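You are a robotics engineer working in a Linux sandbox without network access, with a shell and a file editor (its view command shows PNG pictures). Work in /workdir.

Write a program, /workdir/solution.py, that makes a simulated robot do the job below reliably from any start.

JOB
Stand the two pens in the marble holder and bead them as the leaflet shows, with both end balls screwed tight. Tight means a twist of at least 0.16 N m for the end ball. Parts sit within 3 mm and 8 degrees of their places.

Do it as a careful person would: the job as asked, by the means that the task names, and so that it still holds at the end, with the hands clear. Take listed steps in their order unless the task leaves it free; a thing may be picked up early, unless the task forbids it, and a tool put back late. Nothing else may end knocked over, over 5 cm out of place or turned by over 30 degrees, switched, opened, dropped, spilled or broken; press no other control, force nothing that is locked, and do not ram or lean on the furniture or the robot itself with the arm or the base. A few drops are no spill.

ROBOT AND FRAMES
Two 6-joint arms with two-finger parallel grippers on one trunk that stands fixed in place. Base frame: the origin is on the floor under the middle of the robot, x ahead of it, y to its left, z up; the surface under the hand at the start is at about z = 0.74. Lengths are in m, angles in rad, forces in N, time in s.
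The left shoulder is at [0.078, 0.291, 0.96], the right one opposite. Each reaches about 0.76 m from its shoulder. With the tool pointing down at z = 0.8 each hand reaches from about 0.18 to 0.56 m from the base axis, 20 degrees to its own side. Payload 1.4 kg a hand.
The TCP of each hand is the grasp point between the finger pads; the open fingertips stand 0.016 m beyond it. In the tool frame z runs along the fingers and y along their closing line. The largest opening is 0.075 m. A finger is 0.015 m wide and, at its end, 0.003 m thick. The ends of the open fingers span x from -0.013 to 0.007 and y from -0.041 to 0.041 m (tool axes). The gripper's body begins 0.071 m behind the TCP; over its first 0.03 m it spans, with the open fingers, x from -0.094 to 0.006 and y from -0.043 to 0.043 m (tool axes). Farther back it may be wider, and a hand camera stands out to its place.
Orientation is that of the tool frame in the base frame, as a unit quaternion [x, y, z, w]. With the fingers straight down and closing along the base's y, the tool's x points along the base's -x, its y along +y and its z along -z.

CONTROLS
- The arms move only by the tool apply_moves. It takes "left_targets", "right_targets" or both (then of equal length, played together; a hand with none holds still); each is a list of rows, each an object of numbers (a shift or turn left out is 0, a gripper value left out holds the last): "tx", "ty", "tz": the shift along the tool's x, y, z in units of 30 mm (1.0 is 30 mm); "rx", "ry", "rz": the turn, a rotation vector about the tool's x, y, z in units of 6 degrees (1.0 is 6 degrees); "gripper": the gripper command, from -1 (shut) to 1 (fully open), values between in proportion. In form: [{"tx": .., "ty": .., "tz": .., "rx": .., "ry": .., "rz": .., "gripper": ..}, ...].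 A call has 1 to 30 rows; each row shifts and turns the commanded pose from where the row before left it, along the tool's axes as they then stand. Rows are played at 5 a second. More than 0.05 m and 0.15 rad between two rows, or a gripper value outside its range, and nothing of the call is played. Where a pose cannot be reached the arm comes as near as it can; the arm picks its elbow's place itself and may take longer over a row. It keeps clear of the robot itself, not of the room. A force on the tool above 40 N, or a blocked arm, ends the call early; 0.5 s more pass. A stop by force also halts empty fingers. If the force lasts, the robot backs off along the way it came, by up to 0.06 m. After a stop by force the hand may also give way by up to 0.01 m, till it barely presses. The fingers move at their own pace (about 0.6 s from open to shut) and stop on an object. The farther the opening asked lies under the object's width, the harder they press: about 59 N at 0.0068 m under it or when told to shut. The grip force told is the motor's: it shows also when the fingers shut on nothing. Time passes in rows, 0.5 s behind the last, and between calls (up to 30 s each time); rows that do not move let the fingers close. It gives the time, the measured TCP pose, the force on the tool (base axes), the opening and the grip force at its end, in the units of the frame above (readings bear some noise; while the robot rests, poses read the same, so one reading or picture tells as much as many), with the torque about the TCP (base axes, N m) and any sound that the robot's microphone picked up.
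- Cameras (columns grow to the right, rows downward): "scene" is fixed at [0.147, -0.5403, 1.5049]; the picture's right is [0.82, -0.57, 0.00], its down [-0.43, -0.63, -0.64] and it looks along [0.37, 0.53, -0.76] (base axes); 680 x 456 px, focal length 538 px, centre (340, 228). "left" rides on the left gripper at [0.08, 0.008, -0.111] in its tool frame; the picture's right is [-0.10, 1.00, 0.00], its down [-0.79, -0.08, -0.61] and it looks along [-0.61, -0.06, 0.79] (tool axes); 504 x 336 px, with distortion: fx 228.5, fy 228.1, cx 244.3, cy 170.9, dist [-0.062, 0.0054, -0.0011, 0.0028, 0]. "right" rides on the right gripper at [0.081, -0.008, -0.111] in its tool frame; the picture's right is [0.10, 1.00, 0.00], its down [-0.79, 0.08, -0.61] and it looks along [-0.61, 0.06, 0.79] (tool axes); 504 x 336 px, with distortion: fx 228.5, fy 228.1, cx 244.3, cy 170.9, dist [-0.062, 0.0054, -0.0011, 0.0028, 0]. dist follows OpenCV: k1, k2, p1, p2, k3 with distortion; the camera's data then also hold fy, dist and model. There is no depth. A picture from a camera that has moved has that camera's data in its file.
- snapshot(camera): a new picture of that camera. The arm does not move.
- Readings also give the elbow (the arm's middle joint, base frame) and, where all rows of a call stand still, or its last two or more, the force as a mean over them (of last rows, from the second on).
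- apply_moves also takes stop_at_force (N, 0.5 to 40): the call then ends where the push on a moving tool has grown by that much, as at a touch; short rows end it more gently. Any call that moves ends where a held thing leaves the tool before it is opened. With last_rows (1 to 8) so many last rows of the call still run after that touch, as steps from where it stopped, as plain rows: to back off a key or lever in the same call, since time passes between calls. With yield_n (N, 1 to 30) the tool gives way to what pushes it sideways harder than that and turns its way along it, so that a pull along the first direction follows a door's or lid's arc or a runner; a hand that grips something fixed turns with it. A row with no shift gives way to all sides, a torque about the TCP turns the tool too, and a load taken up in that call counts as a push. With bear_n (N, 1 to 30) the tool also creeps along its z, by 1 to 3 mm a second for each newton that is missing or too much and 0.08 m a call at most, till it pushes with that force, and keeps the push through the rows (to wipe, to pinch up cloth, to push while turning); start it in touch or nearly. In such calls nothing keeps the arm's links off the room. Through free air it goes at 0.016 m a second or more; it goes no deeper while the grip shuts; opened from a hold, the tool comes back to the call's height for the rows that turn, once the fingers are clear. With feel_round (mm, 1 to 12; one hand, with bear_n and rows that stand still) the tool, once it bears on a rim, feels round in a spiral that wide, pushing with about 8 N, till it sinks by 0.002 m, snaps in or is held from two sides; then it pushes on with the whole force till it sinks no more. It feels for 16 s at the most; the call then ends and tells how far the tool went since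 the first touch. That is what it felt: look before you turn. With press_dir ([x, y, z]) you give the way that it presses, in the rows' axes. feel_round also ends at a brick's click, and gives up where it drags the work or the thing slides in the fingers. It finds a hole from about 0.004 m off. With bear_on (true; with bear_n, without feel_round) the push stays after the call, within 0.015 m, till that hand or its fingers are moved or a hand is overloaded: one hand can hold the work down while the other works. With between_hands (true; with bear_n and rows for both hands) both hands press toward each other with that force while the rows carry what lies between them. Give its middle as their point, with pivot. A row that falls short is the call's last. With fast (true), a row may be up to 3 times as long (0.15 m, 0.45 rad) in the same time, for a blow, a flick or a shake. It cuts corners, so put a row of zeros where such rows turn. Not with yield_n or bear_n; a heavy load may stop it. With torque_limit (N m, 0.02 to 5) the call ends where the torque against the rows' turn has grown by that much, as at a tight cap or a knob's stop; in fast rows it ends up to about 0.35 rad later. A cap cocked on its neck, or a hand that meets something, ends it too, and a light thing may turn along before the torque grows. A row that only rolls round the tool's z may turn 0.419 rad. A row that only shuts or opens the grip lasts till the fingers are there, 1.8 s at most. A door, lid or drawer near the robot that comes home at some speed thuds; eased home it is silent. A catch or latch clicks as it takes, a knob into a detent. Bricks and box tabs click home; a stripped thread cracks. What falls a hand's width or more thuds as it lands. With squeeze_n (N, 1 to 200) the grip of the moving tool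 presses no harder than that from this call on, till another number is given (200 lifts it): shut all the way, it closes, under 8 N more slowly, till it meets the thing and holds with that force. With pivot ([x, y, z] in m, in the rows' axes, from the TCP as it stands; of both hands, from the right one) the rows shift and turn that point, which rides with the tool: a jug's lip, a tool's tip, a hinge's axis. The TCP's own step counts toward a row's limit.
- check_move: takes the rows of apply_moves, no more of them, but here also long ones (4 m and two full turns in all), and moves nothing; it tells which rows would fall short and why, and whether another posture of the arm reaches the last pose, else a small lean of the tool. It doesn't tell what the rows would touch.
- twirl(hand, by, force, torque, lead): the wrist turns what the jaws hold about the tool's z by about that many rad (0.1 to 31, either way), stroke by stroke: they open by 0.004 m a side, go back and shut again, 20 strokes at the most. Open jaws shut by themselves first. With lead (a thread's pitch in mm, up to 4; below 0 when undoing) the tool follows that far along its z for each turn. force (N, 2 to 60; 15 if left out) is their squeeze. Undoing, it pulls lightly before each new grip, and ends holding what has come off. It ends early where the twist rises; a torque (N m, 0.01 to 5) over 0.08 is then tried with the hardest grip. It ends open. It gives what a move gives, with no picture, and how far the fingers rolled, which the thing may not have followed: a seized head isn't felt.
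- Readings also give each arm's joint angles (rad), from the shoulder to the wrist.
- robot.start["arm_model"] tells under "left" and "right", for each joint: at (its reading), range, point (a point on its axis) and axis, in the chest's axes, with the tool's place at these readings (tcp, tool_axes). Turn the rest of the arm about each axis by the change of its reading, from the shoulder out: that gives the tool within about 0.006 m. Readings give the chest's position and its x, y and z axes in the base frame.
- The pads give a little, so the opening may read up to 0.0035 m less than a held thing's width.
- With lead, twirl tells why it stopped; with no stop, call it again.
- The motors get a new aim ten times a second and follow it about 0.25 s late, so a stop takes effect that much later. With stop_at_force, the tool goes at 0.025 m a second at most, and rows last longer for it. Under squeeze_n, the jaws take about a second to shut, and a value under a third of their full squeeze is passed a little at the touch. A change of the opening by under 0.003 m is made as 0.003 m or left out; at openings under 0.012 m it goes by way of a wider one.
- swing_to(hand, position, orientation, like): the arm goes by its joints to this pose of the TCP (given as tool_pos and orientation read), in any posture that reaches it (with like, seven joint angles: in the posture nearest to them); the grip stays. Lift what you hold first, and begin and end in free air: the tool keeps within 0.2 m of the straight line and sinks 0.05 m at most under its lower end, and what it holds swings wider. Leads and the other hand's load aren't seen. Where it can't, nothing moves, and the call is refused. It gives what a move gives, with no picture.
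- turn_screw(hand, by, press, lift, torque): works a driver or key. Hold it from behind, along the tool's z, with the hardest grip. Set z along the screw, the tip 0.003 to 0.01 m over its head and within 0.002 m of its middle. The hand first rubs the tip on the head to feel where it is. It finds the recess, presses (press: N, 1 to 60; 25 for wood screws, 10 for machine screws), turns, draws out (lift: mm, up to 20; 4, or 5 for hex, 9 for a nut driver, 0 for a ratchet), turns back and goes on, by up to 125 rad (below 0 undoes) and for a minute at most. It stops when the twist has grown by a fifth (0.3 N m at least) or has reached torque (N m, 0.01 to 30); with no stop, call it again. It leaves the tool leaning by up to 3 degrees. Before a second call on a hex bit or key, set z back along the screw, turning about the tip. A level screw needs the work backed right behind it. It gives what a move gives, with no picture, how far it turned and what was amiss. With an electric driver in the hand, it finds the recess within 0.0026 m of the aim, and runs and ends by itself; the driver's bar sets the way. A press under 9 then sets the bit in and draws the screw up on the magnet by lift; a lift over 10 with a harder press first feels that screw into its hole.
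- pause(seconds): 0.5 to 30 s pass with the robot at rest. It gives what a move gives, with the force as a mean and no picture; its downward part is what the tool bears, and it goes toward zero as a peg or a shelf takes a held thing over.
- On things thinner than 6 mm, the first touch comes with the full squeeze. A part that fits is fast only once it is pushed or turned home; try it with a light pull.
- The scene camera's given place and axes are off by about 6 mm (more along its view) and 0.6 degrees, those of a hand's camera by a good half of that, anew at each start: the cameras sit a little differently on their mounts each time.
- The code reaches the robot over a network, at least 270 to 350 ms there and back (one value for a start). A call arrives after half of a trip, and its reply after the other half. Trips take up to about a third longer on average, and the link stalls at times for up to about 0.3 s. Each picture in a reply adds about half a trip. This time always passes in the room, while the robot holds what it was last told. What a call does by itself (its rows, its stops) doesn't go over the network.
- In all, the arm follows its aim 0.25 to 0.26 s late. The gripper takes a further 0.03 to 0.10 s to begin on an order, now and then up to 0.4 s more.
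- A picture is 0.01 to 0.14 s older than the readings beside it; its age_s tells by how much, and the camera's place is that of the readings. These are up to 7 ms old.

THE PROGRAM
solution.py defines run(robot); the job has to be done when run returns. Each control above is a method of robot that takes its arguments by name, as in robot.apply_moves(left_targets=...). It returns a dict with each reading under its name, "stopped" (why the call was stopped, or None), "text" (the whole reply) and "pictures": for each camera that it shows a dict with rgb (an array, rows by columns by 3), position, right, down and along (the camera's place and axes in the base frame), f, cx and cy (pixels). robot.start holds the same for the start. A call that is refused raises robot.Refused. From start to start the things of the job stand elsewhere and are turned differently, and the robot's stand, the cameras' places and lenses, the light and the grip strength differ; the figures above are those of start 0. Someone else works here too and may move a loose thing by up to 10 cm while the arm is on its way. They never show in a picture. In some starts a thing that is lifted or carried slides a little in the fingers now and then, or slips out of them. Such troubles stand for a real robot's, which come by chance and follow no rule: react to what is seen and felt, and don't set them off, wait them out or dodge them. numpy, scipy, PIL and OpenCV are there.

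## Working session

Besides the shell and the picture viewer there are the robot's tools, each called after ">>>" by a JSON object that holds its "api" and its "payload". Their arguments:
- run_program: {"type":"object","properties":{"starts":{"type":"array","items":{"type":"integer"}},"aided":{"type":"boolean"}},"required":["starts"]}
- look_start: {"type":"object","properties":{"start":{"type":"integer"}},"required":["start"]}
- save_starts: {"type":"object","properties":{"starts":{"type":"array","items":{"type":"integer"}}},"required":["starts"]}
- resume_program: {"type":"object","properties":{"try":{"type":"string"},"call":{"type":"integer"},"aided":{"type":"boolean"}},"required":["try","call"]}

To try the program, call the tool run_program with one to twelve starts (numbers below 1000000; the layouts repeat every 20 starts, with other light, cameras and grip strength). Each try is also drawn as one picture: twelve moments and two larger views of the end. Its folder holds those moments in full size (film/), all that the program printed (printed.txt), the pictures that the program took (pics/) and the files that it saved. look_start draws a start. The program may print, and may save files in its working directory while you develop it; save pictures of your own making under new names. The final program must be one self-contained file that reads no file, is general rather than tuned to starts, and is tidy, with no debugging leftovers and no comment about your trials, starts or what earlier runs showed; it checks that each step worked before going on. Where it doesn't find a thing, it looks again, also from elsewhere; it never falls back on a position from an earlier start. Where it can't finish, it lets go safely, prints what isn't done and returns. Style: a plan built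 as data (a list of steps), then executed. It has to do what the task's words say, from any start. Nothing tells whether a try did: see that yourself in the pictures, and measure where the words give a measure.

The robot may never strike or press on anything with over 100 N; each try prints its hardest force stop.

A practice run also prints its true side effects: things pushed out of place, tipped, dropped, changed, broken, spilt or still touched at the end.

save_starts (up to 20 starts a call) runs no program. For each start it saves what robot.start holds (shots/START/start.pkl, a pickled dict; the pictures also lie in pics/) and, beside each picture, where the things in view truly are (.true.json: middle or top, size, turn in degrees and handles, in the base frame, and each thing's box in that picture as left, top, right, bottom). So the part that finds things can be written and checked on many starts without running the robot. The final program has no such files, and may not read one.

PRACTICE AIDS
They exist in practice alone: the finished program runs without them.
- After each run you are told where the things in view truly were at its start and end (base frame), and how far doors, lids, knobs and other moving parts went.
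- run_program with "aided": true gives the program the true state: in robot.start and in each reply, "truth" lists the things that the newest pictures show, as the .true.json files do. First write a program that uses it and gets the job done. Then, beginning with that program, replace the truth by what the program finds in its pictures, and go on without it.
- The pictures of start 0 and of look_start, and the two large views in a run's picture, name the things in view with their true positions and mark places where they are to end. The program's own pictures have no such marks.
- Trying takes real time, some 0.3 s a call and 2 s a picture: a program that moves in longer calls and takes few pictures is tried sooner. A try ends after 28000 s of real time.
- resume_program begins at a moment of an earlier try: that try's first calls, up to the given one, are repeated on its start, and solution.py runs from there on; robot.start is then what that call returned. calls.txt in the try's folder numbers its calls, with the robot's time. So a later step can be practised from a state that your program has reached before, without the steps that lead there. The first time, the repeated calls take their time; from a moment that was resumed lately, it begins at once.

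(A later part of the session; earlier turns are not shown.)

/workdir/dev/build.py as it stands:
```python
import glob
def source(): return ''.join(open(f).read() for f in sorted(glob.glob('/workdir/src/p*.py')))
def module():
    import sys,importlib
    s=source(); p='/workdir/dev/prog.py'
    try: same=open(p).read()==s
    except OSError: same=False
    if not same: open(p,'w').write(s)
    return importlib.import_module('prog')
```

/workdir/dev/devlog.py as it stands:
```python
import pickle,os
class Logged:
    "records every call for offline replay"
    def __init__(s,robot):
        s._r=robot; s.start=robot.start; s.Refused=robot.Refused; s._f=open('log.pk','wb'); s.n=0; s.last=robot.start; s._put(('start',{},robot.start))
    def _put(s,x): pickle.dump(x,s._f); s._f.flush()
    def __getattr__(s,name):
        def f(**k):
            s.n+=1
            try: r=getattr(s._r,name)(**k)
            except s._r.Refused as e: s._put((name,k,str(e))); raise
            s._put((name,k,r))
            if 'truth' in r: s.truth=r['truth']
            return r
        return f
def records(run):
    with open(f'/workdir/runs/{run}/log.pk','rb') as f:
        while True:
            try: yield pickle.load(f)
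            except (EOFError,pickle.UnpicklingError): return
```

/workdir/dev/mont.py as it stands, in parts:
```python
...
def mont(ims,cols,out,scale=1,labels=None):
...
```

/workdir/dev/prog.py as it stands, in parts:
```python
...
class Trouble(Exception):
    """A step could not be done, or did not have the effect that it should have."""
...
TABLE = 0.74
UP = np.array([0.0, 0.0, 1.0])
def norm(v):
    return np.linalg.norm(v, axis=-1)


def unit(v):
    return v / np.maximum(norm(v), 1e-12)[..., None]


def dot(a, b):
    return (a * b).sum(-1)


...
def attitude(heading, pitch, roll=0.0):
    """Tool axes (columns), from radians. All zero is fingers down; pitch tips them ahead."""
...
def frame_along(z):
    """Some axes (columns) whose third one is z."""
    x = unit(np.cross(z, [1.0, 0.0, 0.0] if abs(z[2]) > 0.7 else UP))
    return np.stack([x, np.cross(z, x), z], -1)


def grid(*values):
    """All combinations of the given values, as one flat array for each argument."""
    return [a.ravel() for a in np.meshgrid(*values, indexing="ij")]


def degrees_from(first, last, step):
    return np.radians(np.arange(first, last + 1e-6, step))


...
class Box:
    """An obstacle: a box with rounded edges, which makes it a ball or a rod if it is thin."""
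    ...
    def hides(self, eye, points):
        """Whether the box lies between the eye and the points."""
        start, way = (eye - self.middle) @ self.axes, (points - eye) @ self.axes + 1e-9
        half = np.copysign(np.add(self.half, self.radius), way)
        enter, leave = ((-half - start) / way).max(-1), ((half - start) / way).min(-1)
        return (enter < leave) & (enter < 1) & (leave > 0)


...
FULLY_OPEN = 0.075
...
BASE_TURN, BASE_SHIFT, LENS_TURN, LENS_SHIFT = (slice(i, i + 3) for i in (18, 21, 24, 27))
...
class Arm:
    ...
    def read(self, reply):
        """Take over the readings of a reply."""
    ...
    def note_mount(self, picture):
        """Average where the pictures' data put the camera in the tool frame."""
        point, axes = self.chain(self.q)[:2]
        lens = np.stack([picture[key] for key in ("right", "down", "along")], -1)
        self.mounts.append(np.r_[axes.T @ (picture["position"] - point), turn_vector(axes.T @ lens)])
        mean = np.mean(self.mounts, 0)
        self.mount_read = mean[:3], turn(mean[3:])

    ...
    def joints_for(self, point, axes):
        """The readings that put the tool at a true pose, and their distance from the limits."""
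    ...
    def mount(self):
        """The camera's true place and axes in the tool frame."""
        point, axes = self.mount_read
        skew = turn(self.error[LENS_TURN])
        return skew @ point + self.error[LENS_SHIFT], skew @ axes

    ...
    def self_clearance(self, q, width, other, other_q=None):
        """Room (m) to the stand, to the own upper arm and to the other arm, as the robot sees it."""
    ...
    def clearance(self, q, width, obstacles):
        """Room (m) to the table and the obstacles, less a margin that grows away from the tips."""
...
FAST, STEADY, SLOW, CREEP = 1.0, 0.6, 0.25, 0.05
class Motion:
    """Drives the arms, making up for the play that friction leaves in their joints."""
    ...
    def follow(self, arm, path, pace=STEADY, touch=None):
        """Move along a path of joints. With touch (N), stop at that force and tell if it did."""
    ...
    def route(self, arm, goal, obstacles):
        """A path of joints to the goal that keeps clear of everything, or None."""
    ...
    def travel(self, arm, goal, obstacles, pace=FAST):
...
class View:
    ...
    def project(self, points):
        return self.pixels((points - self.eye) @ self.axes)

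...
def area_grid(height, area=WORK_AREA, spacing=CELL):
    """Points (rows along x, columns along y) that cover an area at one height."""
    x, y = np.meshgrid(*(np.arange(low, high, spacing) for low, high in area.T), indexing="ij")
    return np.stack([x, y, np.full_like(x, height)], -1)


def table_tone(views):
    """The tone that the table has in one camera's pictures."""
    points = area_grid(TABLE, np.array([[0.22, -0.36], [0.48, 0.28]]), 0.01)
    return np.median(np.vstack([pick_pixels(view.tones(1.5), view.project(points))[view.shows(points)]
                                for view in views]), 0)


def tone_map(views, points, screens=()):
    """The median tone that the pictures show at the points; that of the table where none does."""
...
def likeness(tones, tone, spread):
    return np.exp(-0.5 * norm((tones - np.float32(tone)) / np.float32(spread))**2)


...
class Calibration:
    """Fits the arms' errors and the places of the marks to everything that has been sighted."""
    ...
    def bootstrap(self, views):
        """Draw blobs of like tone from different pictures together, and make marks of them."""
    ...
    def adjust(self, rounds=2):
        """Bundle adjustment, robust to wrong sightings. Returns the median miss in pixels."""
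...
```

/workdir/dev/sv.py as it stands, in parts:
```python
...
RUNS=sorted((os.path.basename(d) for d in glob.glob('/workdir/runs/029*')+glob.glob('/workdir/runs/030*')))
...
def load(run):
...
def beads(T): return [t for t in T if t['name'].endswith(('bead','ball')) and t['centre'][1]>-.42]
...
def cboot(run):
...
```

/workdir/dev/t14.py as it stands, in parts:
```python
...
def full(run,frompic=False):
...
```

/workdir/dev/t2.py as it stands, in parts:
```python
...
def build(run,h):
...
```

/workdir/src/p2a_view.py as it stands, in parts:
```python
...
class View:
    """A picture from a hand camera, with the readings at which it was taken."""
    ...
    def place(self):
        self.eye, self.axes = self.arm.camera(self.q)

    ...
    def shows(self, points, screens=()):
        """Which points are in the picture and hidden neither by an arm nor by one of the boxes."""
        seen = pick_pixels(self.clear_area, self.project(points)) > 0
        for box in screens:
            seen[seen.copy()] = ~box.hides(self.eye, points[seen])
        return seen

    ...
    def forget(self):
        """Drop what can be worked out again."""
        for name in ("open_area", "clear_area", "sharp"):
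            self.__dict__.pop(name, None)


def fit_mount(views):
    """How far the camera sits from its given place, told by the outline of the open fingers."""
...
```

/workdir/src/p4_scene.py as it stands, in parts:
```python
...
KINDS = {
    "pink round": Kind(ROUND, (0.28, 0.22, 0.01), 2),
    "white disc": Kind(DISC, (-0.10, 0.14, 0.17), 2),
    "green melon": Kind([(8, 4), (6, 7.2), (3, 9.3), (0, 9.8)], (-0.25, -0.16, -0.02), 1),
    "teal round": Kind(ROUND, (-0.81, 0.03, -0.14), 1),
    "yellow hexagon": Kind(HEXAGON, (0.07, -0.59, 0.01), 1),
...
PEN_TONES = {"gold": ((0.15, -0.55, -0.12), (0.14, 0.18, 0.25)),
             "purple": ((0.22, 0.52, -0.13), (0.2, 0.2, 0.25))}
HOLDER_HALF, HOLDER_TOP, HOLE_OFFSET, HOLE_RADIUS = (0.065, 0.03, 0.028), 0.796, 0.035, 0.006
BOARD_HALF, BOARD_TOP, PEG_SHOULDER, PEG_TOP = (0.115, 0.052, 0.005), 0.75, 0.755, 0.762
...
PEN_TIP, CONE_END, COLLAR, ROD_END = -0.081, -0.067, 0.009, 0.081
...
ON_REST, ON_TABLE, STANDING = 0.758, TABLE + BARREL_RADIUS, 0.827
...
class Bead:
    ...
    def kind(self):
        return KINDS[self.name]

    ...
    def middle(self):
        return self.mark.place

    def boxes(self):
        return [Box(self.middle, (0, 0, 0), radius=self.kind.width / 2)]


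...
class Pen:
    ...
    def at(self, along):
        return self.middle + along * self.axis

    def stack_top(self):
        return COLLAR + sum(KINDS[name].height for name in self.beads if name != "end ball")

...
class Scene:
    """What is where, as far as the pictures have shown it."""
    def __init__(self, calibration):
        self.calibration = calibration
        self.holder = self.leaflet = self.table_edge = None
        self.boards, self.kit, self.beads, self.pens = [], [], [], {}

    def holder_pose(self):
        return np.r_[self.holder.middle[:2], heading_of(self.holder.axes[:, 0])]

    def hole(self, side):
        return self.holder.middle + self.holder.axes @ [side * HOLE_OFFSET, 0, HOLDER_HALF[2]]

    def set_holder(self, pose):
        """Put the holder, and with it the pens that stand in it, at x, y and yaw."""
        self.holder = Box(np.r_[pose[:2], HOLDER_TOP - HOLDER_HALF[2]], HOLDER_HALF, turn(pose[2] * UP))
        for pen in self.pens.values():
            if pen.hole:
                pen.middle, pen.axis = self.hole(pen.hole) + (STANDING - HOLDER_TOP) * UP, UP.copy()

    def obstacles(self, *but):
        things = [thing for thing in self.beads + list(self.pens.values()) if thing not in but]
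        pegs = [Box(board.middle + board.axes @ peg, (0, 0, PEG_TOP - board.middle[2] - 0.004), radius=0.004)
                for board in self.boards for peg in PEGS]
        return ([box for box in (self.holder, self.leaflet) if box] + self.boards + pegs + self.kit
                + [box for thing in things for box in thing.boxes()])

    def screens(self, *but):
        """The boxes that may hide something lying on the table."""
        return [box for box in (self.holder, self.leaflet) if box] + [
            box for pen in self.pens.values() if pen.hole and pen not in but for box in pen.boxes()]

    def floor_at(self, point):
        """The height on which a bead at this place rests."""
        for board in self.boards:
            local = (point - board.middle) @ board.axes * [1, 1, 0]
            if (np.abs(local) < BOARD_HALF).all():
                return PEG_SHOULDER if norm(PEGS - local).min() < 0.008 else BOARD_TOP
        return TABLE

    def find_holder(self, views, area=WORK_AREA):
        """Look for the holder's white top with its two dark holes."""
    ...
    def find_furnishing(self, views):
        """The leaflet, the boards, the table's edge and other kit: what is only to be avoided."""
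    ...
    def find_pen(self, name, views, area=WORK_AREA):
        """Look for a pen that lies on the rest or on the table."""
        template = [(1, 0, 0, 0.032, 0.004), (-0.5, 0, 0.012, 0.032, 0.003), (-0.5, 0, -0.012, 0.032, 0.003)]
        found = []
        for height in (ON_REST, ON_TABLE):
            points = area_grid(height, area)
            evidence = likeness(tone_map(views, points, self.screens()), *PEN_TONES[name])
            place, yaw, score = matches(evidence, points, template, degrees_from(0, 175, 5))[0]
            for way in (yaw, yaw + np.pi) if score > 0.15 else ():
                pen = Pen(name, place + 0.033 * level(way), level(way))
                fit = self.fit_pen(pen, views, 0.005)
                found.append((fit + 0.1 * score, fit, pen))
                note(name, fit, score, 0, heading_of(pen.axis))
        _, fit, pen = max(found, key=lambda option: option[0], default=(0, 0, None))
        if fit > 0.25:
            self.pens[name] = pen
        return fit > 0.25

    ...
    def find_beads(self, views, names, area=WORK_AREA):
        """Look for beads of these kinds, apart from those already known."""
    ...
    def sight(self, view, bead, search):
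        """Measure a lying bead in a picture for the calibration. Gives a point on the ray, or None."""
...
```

```bash
cd /workdir; cat > src/p5_plan.py <<'EOF'


# ----------------------------------------------------------------------------------------------
# Choosing poses
# ----------------------------------------------------------------------------------------------

HEADINGS, PITCHES = degrees_from(-180, 170, 10), degrees_from(-35, 50, 5)

# Poses of the left hand (x, y, z, then heading, pitch and roll in degrees); the right one mirrors them.
PARKED = (0.27, 0.40, 1.05, 10, 30, 0)
SURVEY = [(0.39, 0.29, 0.95, 5, 22, 0), (0.39, 0.32, 0.94, -70, 20, -5), (0.42, 0.08, 0.93, -105, 0, 15),
          (0.38, -0.04, 0.93, -45, 10, 0), (0.38, -0.02, 0.95, 0, 25, -5), (0.21, -0.07, 0.92, 10, 5, 5),
          (0.23, 0.13, 0.98, 10, 25, -5), (0.35, 0.12, 0.92, 55, -10, -20), (0.28, 0.07, 0.92, 5, 35, -20),
          (0.30, 0.28, 0.92, -45, -10, 25)]
UNKNOWN_TABLE = Box(np.array([0.5, 0.0, TABLE]), (0.35, 0.6, 0.12))

HOVER, NEAR = 0.06, 0.022
FINGER_PLAY = 0.011
PEN_GRIP, PEN_OPENING, PEN_PITCHES = 0.033, 0.024, degrees_from(65, 85, 10)
NOMINAL_SPOT = np.array([0.0, 0.0, 0.011])
BALL_SPOT = np.array([-0.001, 0.0, 0.009])
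BARREL_SPOT, BARREL_HEIGHT, BARREL_OPENING = np.array([-0.001, 0.0, 0.011]), 0.809, 0.028


def posture(arm, x, y, z, heading, pitch, roll):
    axes = attitude(*np.radians([-arm.side * heading, pitch, -arm.side * roll]))
    return arm.joints_for(np.array([x, -arm.side * y, z]), axes)[0]


def rises(*heights):
    return np.array(heights)[:, None, None] * UP


def bead_spot(pitch, height):
    """Where in the tool frame to hold a bead whose middle is that high above the floor."""
    x = -0.001 + 0.003 * np.sin(pitch)
    corner = np.where(pitch > 0, 0.006, -0.007)
    depth = (height - 0.0018 - (corner - x) * np.sin(pitch)) / np.cos(pitch)
    return np.stack([x, 0 * x, 0.016 - np.clip(depth, 0.0015, 0.007)], -1)


def bead_opening(name):
    return KINDS[name].width + FINGER_PLAY


@dataclass
class Grasp:
    """How an arm takes a thing: the tool's axes, the gripped spot in the tool frame, the opening."""
    arm: Arm
    axes: np.ndarray
    spot: np.ndarray
    opening: float
    cost: float


def cheapest(options):
    """The option that costs least, or None if none can be done."""
    return min((option for option in options if np.isfinite(option.cost)),
               key=lambda option: option.cost, default=None)


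class Planner:
    """Tries out many poses of a hand and picks those with most room to limits and obstacles."""

    def __init__(self, motion, scene):
        self.motion, self.scene, self.arms = motion, scene, motion.arms

    def costs(self, arm, points, axes, shifts, opening, obstacles):
        """For each tool pose a cost, infinite if it can't be taken at all of the shifts.

        The first shift may nearly touch; room at the second is rewarded. The other arm is parked.
        """
        q, slack = arm.joints_for(points + shifts, axes)
        slack, other = slack.min(0), self.motion.other(arm)
        cost = np.full(len(axes), np.inf)
        free = np.flatnonzero(slack > 0.06)
        for part in np.array_split(free, len(free) // 60 + 1) if len(free) else ():
            room = arm.clearance(q[:, part], opening, obstacles)
            own = arm.self_clearance(q[:, part], opening, other, posture(other, *PARKED)).min(0)
            cost[part] = np.where((room.min(0) > 0.0005) & (own > 0.002),
                                  2 * np.maximum(0.35 - slack[part], 0) + 20 * np.maximum(0.015 - own, 0)
                                  + 150 * np.maximum(0.006 - room[1], 0), np.inf)
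        return cost

    def table_poses(self, arm, bead, place, first_heading=0.0):
        """Axes, gripped spots and costs (headings by pitches) for holding a bead that lies at a place."""
        heading, pitch = grid(HEADINGS + first_heading, PITCHES)
        axes = attitude(heading, pitch)
        spots = bead_spot(pitch, place[2] - min(self.scene.floor_at(place), BOARD_TOP))
        cost = self.costs(arm, place - dot(axes, spots[:, None]), axes, rises(0, 0.005, NEAR, HOVER),
                          bead_opening(bead.name) + 0.002, self.scene.obstacles(bead))
        cost += 100 * np.maximum(spots[:, 2] - 0.012, 0) + 0.4 * np.abs(pitch - 0.3)**2
        return [values.reshape((len(HEADINGS), len(PITCHES)) + values.shape[1:]) for values in (axes, spots, cost)]

    def threading_costs(self, arm, pen, name, axes, spot=NOMINAL_SPOT):
        """The costs of tool attitudes for lowering a bead onto a standing pen."""
        top = pen.at(ROD_END) + KINDS[name].foot * UP
        depth = pen.lowering(name)
        return self.costs(arm, top - axes @ spot, axes, rises(-depth, 0.002 - depth, 0.0, 0.03),
                          bead_opening(name), self.scene.obstacles(pen))

    def threading_pitches(self, arm, pen, name):
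        """For each pitch, the cost of threading; less where there is a choice of headings."""
        cost = self.threading_costs(arm, pen, name, attitude(*grid(HEADINGS, PITCHES)))
        cost = np.sort(cost.reshape(len(HEADINGS), -1), 0)
        return cost[0] + 0.1 * np.minimum(cost[1:8], 1).sum(0)

    def bead_grasp(self, bead, threading, place=None):
        """A grasp of an upright bead with which it can be threaded, given each arm's threading costs."""
        options = []
        for arm, later in zip(self.arms, threading):
            if np.isfinite(later).any():
                axes, spots, cost = self.table_poses(arm, bead, bead.middle if place is None else place)
                best = np.unravel_index(np.argmin(cost + later), cost.shape)
                options.append(Grasp(arm, axes[best], spots[best], bead_opening(bead.name), (cost + later)[best]))
        return cheapest(options)

    def pen_grasps(self, arm, pen):
        """Grasps of a lying pen's rod, with which it stands upright at one of the pens' pitches."""
        spin, pitch, depth = grid(HEADINGS, PEN_PITCHES, [0.011, 0.007, 0.003])
        axes = frame_along(pen.axis) @ attitude(spin, pitch)
        spots = np.stack([-0.001 + 0 * depth, 0 * depth, 0.016 - depth], -1)
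        cost = self.costs(arm, pen.at(PEN_GRIP) - dot(axes, spots[:, None]), axes,
                          rises(0, 0.005, NEAR, HOVER), PEN_OPENING, self.scene.obstacles(pen))
        cost += 60 * (0.011 - depth) + np.abs(axes[:, 2, 1]) + np.abs(pitch - PEN_PITCHES[1])
        return [(Grasp(arm, axes[i], spots[i], PEN_OPENING, cost[i]), pitch[i])
                for i in np.flatnonzero(np.isfinite(cost))]

    def insertion_costs(self, arm, hole, axes, spot=NOMINAL_SPOT):
        """The costs of tool attitudes for standing a pen in a hole and drawing the hand back."""
        grip = self.scene.hole(hole) + (STANDING + PEN_GRIP - HOLDER_TOP) * UP
        shifts = np.concatenate([np.broadcast_to(rises(0, 0.002, 0.07), (3, len(axes), 3)),
                                 -0.03 * axes[None, ..., 2]])
        return self.costs(arm, grip - axes @ spot, axes, shifts, PEN_OPENING, self.scene.obstacles())

    def pen_grasp(self, pen, hole):
        options = []
        for arm in self.arms:
            later = self.insertion_costs(arm, hole, attitude(*grid(HEADINGS, PEN_PITCHES)))
            later = dict(zip(PEN_PITCHES, later.reshape(len(HEADINGS), -1).min(0)))
            for grasp, pitch in self.pen_grasps(arm, pen):
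                grasp.cost += later[pitch]
                options.append(grasp)
        return cheapest(options)

    def viewpoints(self, arm, target, distances, pitches, ups):
        """Free postures whose camera shows a target that far above the picture's middle, and their eyes."""
        heading, pitch, distance, up, side = grid(degrees_from(-150, 150, 15), np.radians(pitches), distances,
                                                  np.radians(ups), np.radians([-22, 0, 22]))
        wanted = (up > 0.1) | (np.abs(side) < 0.1)
        axes, rays = attitude(heading, pitch)[wanted], unit(np.c_[np.tan(side), -np.tan(up), 1 + 0 * up])[wanted]
        point, lens = arm.mount()
        eyes = target - dot(axes, (rays @ lens.T)[:, None]) * distance[wanted, None]
        q, slack = arm.joints_for(eyes - axes @ point, axes)
        free = np.flatnonzero(slack > 0.12)
        obstacles = self.scene.obstacles()
        free = free[arm.clearance(q[free], FULLY_OPEN, obstacles) > 0.018] if len(free) else free
        return q[free], eyes[free]

    def outlooks(self, target, distance, elevation, earlier, screens):
        """Arms and postures for a look down at a target from a side not yet tried, best first."""
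        options = []
        for arm in self.arms:
            q, eyes = self.viewpoints(arm, target, distance * np.array([1, 1.25, 1.6, 2.1]),
                                      [-25, -10, 5, 20, 35, 50], [10, 24])
            ways = unit(eyes - target)
            cost = (2 * np.log(norm(eyes - target) / distance) + 2 * (np.arcsin(ways[:, 2]) - elevation)**2
                    + 0.1 * norm(q - arm.q) + sum(2 * np.exp(-norm(ways - way) / 0.5) for way in earlier))
            for box in screens:
                cost += 10 * box.hides(target + 0.004 * UP, eyes)
            other = self.motion.other(arm)
            best = np.argsort(cost)[:40]
            best = best[arm.self_clearance(q[best], FULLY_OPEN, other, posture(other, *PARKED)) > 0.01]
            options += [(cost[i], arm, q[i]) for i in best[:3]]
        return [option[1:] for option in sorted(options, key=lambda option: option[0])]
EOF
cat > src/p6_look.py <<'EOF'


# ----------------------------------------------------------------------------------------------
# Looking
# ----------------------------------------------------------------------------------------------


class Observer:
    """Takes pictures, and keeps the calibration and the scene up to date with them."""

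    def __init__(self, robot):
        self.motion = Motion(robot)
        self.arms = self.motion.arms
        self.calibration = Calibration(self.arms)
        self.scene = Scene(self.calibration)
        self.planner = Planner(self.motion, self.scene)

    def obstacles(self, *but):
        return self.scene.obstacles(*but) if self.scene.table else [UNKNOWN_TABLE]

    def go(self, arm, q, pace=FAST):
        self.motion.travel(arm, q, self.obstacles(), pace)

    def park(self, arm):
        q = posture(arm, *PARKED)
        if np.abs(q - arm.q).max() > 0.08:
            self.go(arm, q)

    def open_wide(self, arm):
        if arm.width < FULLY_OPEN - 0.005:
            self.motion.grip(arm, FULLY_OPEN)

    def snap(self, arm):
        picture = self.motion.robot.snapshot(camera=arm.name)["pictures"][arm.name]
        arm.note_mount(picture)
        self.calibration.views.append(View(arm, self.motion.other(arm), picture))
        return self.calibration.views[-1]

    def look(self, arm, *but):
        """Take a picture and refine the calibration with the lying beads that it shows."""
        view = self.snap(arm)
        for bead in self.scene.beads:
            if bead not in but:
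                self.scene.sight(view, bead, 0.004)
        self.calibration.adjust()
        return view

    def look_at(self, target, distance, elevation=1.0, earlier=(), *but):
        """A picture of a place from above, from another side than the earlier pictures."""
        ways = [unit(view.eye - target) for view in earlier]
        for arm, q in self.planner.outlooks(target, distance, elevation, ways, self.scene.screens(*but)):
            self.park(self.motion.other(arm))
            path = self.motion.route(arm, q, self.obstacles())
            if path is not None:
                self.motion.follow(arm, path, FAST)
                self.open_wide(arm)
                return self.look(arm, *but)
        raise Trouble("no camera can be brought to look there")

    def survey(self):
        """Look over the table with both cameras, calibrate the arms and find what is there."""
        for arm in self.arms[::-1]:
            self.park(arm)
        views = []
        for arm in self.arms:
            own = []
            for pose in SURVEY:
                self.go(arm, posture(arm, *pose))
                own.append(self.snap(arm))
            self.park(arm)
            views += own
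        self.make_sense_of(views)

    def make_sense_of(self, views):
        scene, calibration = self.scene, self.calibration
        for arm in self.arms:
            own = [view for view in views if view.arm is arm]
            arm.error[LENS_SHIFT] = arm.expected_error[LENS_SHIFT] = fit_mount(own)
            for view in own:
                view.place()
            arm.table_tone += table_tone(own)
        calibration.bootstrap(views)
        scene.find_holder(views)
        scene.find_furnishing(views)
        for name in PEN_TONES:
            scene.find_pen(name, views)
        calibration.marks = []
        scene.find_beads(views, [name for name, kind in KINDS.items() for _ in range(kind.wanted)])
        calibration.adjust(4)
        for bead in scene.beads:
            bead.mark.sightings = []
            for view in views:
                scene.sight(view, bead, 0.003)
        calibration.adjust(3)
        for view in views:
            view.forget()
EOF
python3 - <<'EOF'
p='/workdir/src/p4_scene.py'; s=open(p).read()
s=s.replace("self.holder = self.leaflet = self.table_edge = None","self.holder = self.leaflet = self.table = None")
s=s.replace('''        for height in (ON_REST, ON_TABLE):
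            points = area_grid(height, area)
            evidence = likeness(tone_map(views, points, self.screens()), *PEN_TONES[name])
''','''        for height in (ON_REST, ON_TABLE):
            points = area_grid(height, area)
            evidence = likeness(tone_map(views, points, self.screens()), *PEN_TONES[name])
            if height == ON_TABLE:
                for box in self.kit:
                    evidence[box.distance(points) < 0] = 0
''')
s=s.replace('''    def boxes(self):
        parts = [(PEN_TIP''','''    def lowering(self, name):
        """How far past the rod's end a bead's foot is brought before it is let go."""
        return 0.005 if name == "end ball" else min(0.028, ROD_END - self.stack_top() - 0.003)

    def boxes(self):
        parts = [(PEN_TIP''')
s=s.replace('''        pegs = [Box(board.middle + board.axes @ peg, (0, 0, PEG_TOP - board.middle[2] - 0.004), radius=0.004)
''','''        pegs = [Box(board.middle + board.axes @ peg, (0, 0, PEG_TOP - board.middle[2] - 0.003), radius=0.003)
''')
open(p,'w').write(s)
p='/workdir/src/p2a_view.py'; s=open(p).read()
s=s.replace('''        """Drop what can be worked out again."""
        for name in ("open_area", "clear_area", "sharp"):''','''        """Drop the picture itself; the readings stay for the calibration."""
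        for name in ("rgb", "open_area", "clear_area", "sharp"):''')
open(p,'w').write(s)
EOF
cat > dev/replay.py <<'EOF'
"a robot that replays a log; raises End when the calls part from it"
from devlog import records
class End(BaseException): pass
class Replay:
    class Refused(Exception): pass
    def __init__(s,run,strict=True):
        s.it=records(run); s.start=next(s.it)[2]; s.n=0; s.truth=s.start.get('truth'); s.strict=strict; s.last=s.start
    def __getattr__(s,name):
        def f(**k):
            try: n,kk,r=next(s.it)
            except StopIteration: raise End('log ended')
            s.n+=1
            if n!=name or sorted(k)!=sorted(kk) or (name=='snapshot' and k!=kk): raise End(f'call {s.n}: {name} {list(k)} against {n} {list(kk)}')
            if isinstance(r,str): raise s.Refused(r)
            if 'truth' in r: s.truth=r['truth']
            return r
        return f
EOF
cat > dev/t16.py <<'EOF'
from sv import *
from replay import *
def surveyed(run):
    f=f'/workdir/tmp/obs_{run}.pk'
    if os.path.exists(f): O=pickle.load(open(f,'rb')); return O
    O=Observer(Replay(run)); O.survey(); O.motion.robot=None; pickle.dump(O,open(f,'wb')); return O
if __name__=='__main__':
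  for run in RUNS[int(sys.argv[1])::2]:
    O=surveyed(run); S=O.scene; P=O.planner; t0=time.time(); out=[]
    left=1 if S.holder.axes[1,0]>0 else -1
    for n,h in(('gold',left),('purple',-left)):
        pen=S.pens.pop(n); g=P.pen_grasp(pen,h); out.append('%s %.1f'%(g.arm.name[0],g.cost) if g else 'NONE'); pen.hole=h; S.pens[n]=pen; S.set_holder(S.holder_pose())
    for n,names in(('gold',['pink round','white disc','green melon','white disc','pink round']),('purple',['teal round','yellow hexagon','brown barrel','orange hexagon']),('gold',['end ball']),('purple',['end ball'])):
        pen=S.pens[n]
        for name in names:
            b=[b for b in S.beads if b.name==name]
            if not b: out.append('?'+name); continue
            b=b[0]; th=[P.threading_pitches(a,pen,name) for a in O.arms]; g=P.bead_grasp(b,th)
            out.append('%s%d %.1f'%(g.arm.name[0],np.degrees(np.arccos(-g.axes[2,2])*np.sign(-g.axes[2,0]))+.5,g.cost) if g else 'NONE'+str(b.middle[:2])); S.beads.remove(b); pen.beads.append(name)
    print(run[-2:],'|'.join(out),'t%.1f'%(time.time()-t0))
EOF
cd dev; python3 -c "import build; build.module()"; python3 t16.py 0 > ../tmp/a.txt 2>&1 & python3 t16.py 1 > ../tmp/b.txt 2>&1; wait; cat ../tmp/a.txt ../tmp/b.txt | sed 's/ 0\./ ./g;s/array//g;s/  */ /g'
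```

```text
40 r .6|r .4|r30 .0|l25 .0|r30 .0|l30 .0|l25 .0|r35 .0|r35 .2|r35 .1|r35 .1|l30 .0|r35 .0 t2.4
42 l .7|l .2|l20 .0|l20 .0|r20 .0|l50 .2|r20 .0|NONE[0.2 .24]|r20 .0|r20 .0|r20 .0|l20 .0|r20 .0 t3.5
44 l .0|l .0|l40 .1|l40 .1|l40 .2|l40 .1|l40 .2|l30 .0|r30 .0|l30 .1|l30 .1|r45 .1|l30 .0 t2.6
46 l .3|r .3|l45 .2|l45 .1|l45 .2|l45 .1|l45 .4|l50 .2|r45 .1|l50 .2|r40 .4|l45 .1|r45 .1 t2.1
48 l .0|l .2|l35 .1|l35 .0|l35 .1|l35 .0|r45 .5|l50 .2|l50 .3|l45 1.0|r50 .4|NONE[ .6 -0.06]|l50 .2 t2.2
50 l .8|l .4|r25 .0|r25 .0|NONE[ .23 -0.22]|r25 .0|r-14 1.5|l20 .0|r40 .1|l20 .0|r20 .0|r25 .0|r30 .0 t3.2
52 l .5|l .5|l25 .0|r15 .0|r20 .0|r15 .0|r15 .0|r20 .0|r20 .0|r30 .0|NONE[ .17 -0.2 ]|r20 .0|r25 .0 t3.0
54 l .0|l .0|l20 .0|l15 .0|l35 .1|l15 .0|l20 .0|l25 .0|l25 .0|l25 .0|r45 .2|l35 .0|l30 .0 t3.0
56 l .2|l .3|l40 .2|l40 .1|l40 .1|l40 .1|l40 .1|r50 .1|r50 .2|r50 .2|r50 .1|l40 .1|l50 .1 t2.0
58 l .3|l .4|r30 .1|r35 .0|r30 .0|r30 .0|r30 .1|l50 .1|r25 .0|r40 .1|r25 .0|r50 .6|NONE[ .58 -0.08] t1.8
41 l .0|l .0|r30 .1|l20 .0|r30 .0|l20 .0|l20 .0|l35 .2|r20 .0|l25 .0|r25 .0|r40 .1|l25 .0 t3.3
43 l .5|r .4|r50 .3|r40 .1|r45 .1|r40 .1|r45 .1|r25 .0|r25 .1|l45 .1|r25 .1|r45 .1|r30 .0 t2.5
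45 l .0|l 1.4|r50 1.3|r15 .0|r15 .0|NONE[0.5 .27]|r30 .1|NONE[0.59 .16]|r20 .1|NONE[0.56 .31]|r20 .0|r15 .0|NONE[0.64 .27] t1.6
47 l .2|l .3|l45 .1|r25 .0|r25 .0|r25 .3|r25 .0|r50 .1|r40 .2|r40 .1|r40 .1|r40 .1|r40 .1 t2.5
49 l .2|l .3|l15 .0|l15 .0|l-19 .3|l15 .0|r25 .0|l20 .0|l-14 .6|l40 .2|l15 .0|l15 .0|l20 .0 t4.0
51 l .2|l .2|l35 .1|l35 .0|l35 .1|l35 .0|r40 .1|l45 .2|r35 .2|r35 .1|NONE[ .59 -0.11]|r40 .1|r35 .0 t2.9
53 l .0|l .0|l15 .0|l15 .0|r25 .0|l15 .0|l25 .0|l20 .0|r35 .0|r45 .1|l20 .0|l15 .0|l20 .0 t3.4
55 l .1|l .0|l-14 .2|l15 .0|l-9 .2|l15 .0|l25 .0|r50 .2|l35 .0|l15 .0|l15 .0|l15 .0|r30 .5 t3.6
57 l .3|l .5|r25 .0|r25 .0|r25 .0|r30 .0|r25 .1|r20 .0|r20 .0|l50 .1|r20 .0|r25 .1|r30 .0 t2.1
59 r .2|r .2|r50 .4|r50 .4|r50 .5|r50 .4|r50 .4|l50 .6|r40 .1|r40 .2|r40 .2|r50 .4|r45 .1 t1.6
```

```bash
cd /workdir/dev; cat > t17.py <<'EOF'
from t16 import *
for run in RUNS:
    O=surveyed(run); S=O.scene; P=O.planner
    left=1 if S.holder.axes[1,0]>0 else -1
    B=[b for b in S.beads if b.name not in('black disc','red hexagon','blue round')]
    def n(b): return [np.isfinite(P.table_poses(a,b,b.middle)[2]) for a in O.arms]
    before=[n(b) for b in B]
    for nm,h in(('gold',left),('purple',-left)): S.pens[nm].hole=h; S.pens[nm].beads=['pink round']*4; S.set_holder(S.holder_pose())
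    for b,x in zip(B,before):
        y=n(b)
        if sum(k.sum() for k in y)<14: print(run[-2:],b.name,b.middle.round(3),[int(k.sum()) for k in x],[int(k.sum()) for k in y],[np.degrees(PITCHES[k.any(0)]).round() for k in y],'leaf %.3f hold %.3f'%(S.leaflet.distance(b.middle),S.holder.distance(b.middle)),len(b.mark.sightings))
    if len(B)<11: print(run,'found',len(B))
EOF
python3 t17.py
```

```text
41 teal round [0.39 0.17 0.75] [13, 0] [13, 0] [array([ 0.,  5., 10., 15., 20., 25., 30., 35., 40.]), array([], dtype=float64)] leaf 0.153 hold 0.088 13
41 end ball [ 0.37 -0.06  0.75] [1, 9] [1, 9] [array([5.]), array([25., 30., 35., 40., 45., 50.])] leaf 0.194 hold 0.030 10
42 teal round [0.2  0.24 0.75] [0, 0] [0, 0] [array([], dtype=float64), array([], dtype=float64)] leaf 0.389 hold 0.278 6
45 brown barrel [0.56 0.3  0.75] [0, 0] [0, 0] [array([], dtype=float64), array([], dtype=float64)] leaf 0.214 hold 0.520 6
48 end ball [ 0.6  -0.06  0.75] [0, 0] [0, 0] [array([], dtype=float64), array([], dtype=float64)] leaf 0.096 hold 0.057 12
50 pink round [0.17 0.08 0.75] [1, 8] [1, 8] [array([-5.]), array([-15., -10.,  -5.,   0.])] leaf 0.340 hold 0.205 2
50 green melon [ 0.23 -0.22  0.75] [0, 0] [0, 0] [array([], dtype=float64), array([], dtype=float64)] leaf 0.302 hold 0.216 6
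51 orange hexagon [ 0.59 -0.11  0.75] [0, 0] [0, 0] [array([], dtype=float64), array([], dtype=float64)] leaf 0.003 hold 0.050 5
52 orange hexagon [ 0.17 -0.2   0.75] [5, 0] [5, 0] [array([-20., -15., -10.,  -5.,   0.]), array([], dtype=float64)] leaf 0.351 hold 0.255 3
55 end ball [ 0.42 -0.04  0.75] [0, 5] [0, 5] [array([], dtype=float64), array([10., 15., 20., 25., 30.])] leaf 0.107 hold 0.103 16
58 end ball [ 0.58 -0.08  0.75] [0, 12] [0, 0] [array([], dtype=float64), array([], dtype=float64)] leaf 0.035 hold 0.040 2
```

```bash
cd /workdir/dev; cat > t18.py <<'EOF'
from t16 import *
ims=[]
for r,name,xy in((42,'teal round',(.2,.24)),(45,'brown barrel',(.56,.3)),(48,'end ball',(.6,-.06)),(50,'green melon',(.23,-.22)),(51,'orange hexagon',(.59,-.11)),(58,'end ball',(.58,-.08))):
    run=[x for x in RUNS if x.endswith(str(r))][0]; O=surveyed(run); S=O.scene; A,V,T,C=cboot(run)
    b=min(S.beads,key=lambda b:norm(b.middle[:2]-xy)); t=min(T,key=lambda t:norm(t['p']-b.middle))
    near=sorted(((round(float(x.distance(b.middle))*1e3),tuple(np.round(x.half,3).tolist())) for x in S.obstacles(b)))[:3]
    print(r,b.middle.round(3),t['kind'],t['p'].round(3),t['tilt'],near)
    vs=sorted((v for v in V if v.shows(b.middle,S.screens())),key=lambda v:norm(v.eye-b.middle))[:2]
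    for v in vs:
        u=v.project(b.middle); im=cv2.getRectSubPix(v.rgb[...,::-1].copy(),(120,90),tuple(map(float,u))); ims.append(im)
mont(ims,4,'/workdir/tmp/m.png',3)
EOF
python3 t18.py
```

```text
42 [0.2  0.24 0.75] teal [0.2  0.23 0.75] 0 [(9, (0.115, 0.052, 0.005)), (31, (0.0, 0.0, 0.014)), (56, (0, 0, 0))]Traceback (most recent call last):
  File "/workdir/dev/t18.py", line 8, in <module>
    vs=sorted((v for v in V if v.shows(b.middle,S.screens())),key=lambda v:norm(v.eye-b.middle))[:2]
       ~~~~~~^^^^^^^^^^^^^^^^^^^^^^^^^^^^^^^^^^^^^^^^^^^^^^^^^^^^^^^^^^^^^^^^^^^^^^^^^^^^^^^^^^^
  File "/workdir/dev/t18.py", line 8, in <genexpr>
    vs=sorted((v for v in V if v.shows(b.middle,S.screens())),key=lambda v:norm(v.eye-b.middle))[:2]
                               ~~~~~~~^^^^^^^^^^^^^^^^^^^^^^
  File "/workdir/dev/prog.py", line 570, in shows
    seen[seen.copy()] = ~box.hides(self.eye, points[seen])
    ~~~~^^^^^^^^^^^^^
TypeError: 'numpy.bool' object does not support item assignment
```

View /workdir/tmp/m.png

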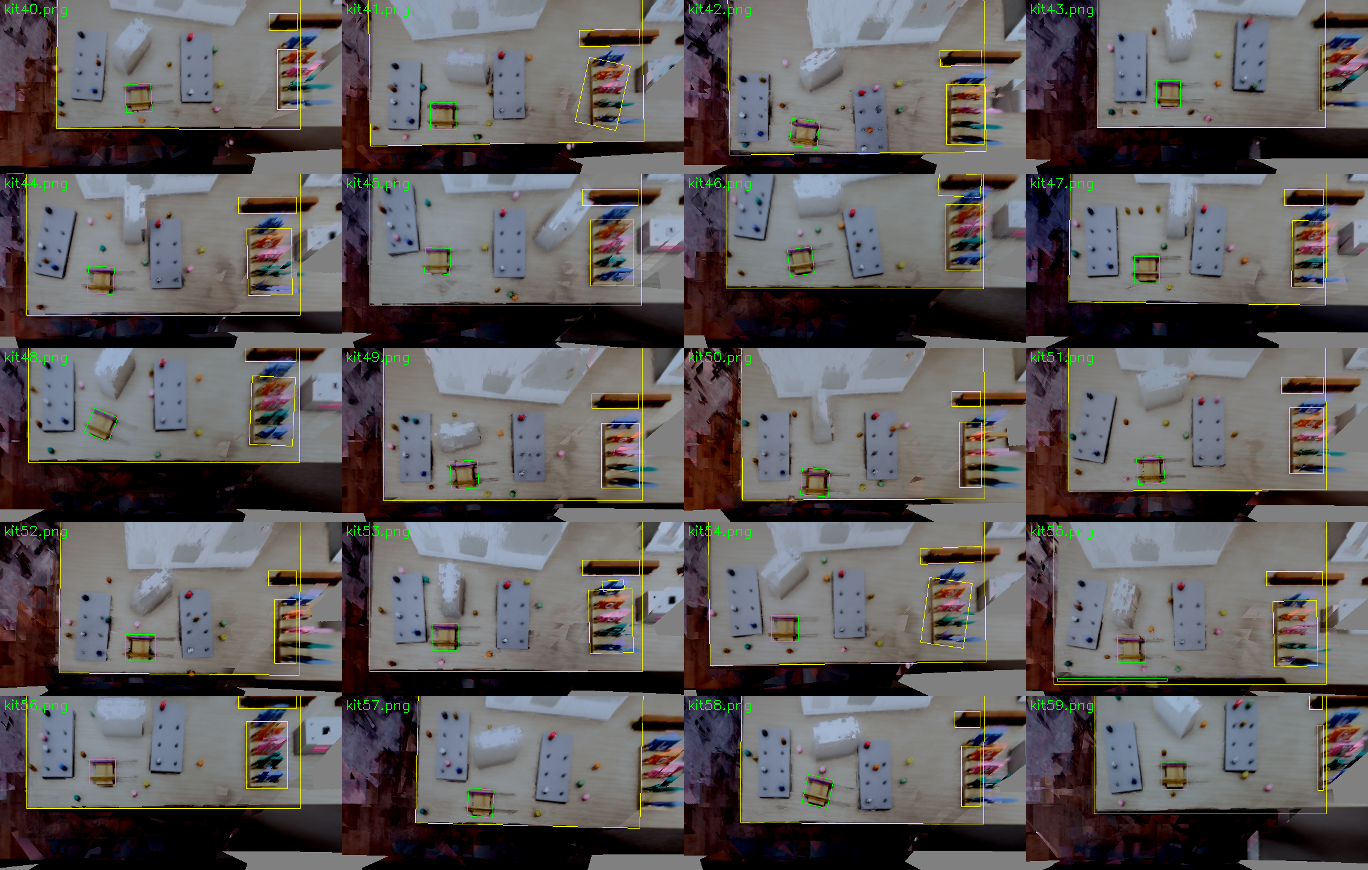

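```bash
cd /workdir/dev; python3 - <<'EOF'
p='/workdir/src/p2a_view.py'; s=open(p).read()
s=s.replace("            seen[seen.copy()] = ~box.hides(self.eye, points[seen])\n","            seen = seen & ~box.hides(self.eye, points)\n")
open(p,'w').write(s)
EOF
python3 t18.py
```

```text
42 [0.2  0.24 0.75] teal [0.2  0.23 0.75] 0 [(9, (0.115, 0.052, 0.005)), (31, (0.0, 0.0, 0.014)), (56, (0, 0, 0))]
45 [0.56 0.3  0.75] barrel [0.56 0.3  0.76] 0 [(6, (0.115, 0.052, 0.005)), (28, (0.0, 0.0, 0.014)), (55, (0, 0, 0))]
48 [ 0.6  -0.06  0.75] ball [ 0.6  -0.06  0.75] 0 [(9, (0.115, 0.052, 0.005)), (29, (0, 0, 0)), (31, (0.0, 0.0, 0.014))]
50 [ 0.23 -0.22  0.75] melon [ 0.23 -0.22  0.75] 0 [(13, (0.115, 0.052, 0.005)), (39, (0, 0, 0)), (41, (0.0, 0.0, 0.014))]
51 [ 0.59 -0.11  0.75] orange [ 0.59 -0.11  0.75] 40 [(3, (0.004, 0.215, 0.15)), (50, (0.065, 0.03, 0.028)), (73, (0.115, 0.052, 0.005))]
58 [ 0.58 -0.08  0.75] ball [ 0.58 -0.08  0.75] 0 [(35, (0.004, 0.215, 0.15)), (40, (0.065, 0.03, 0.028)), (84, (0.115, 0.052, 0.005))]
```

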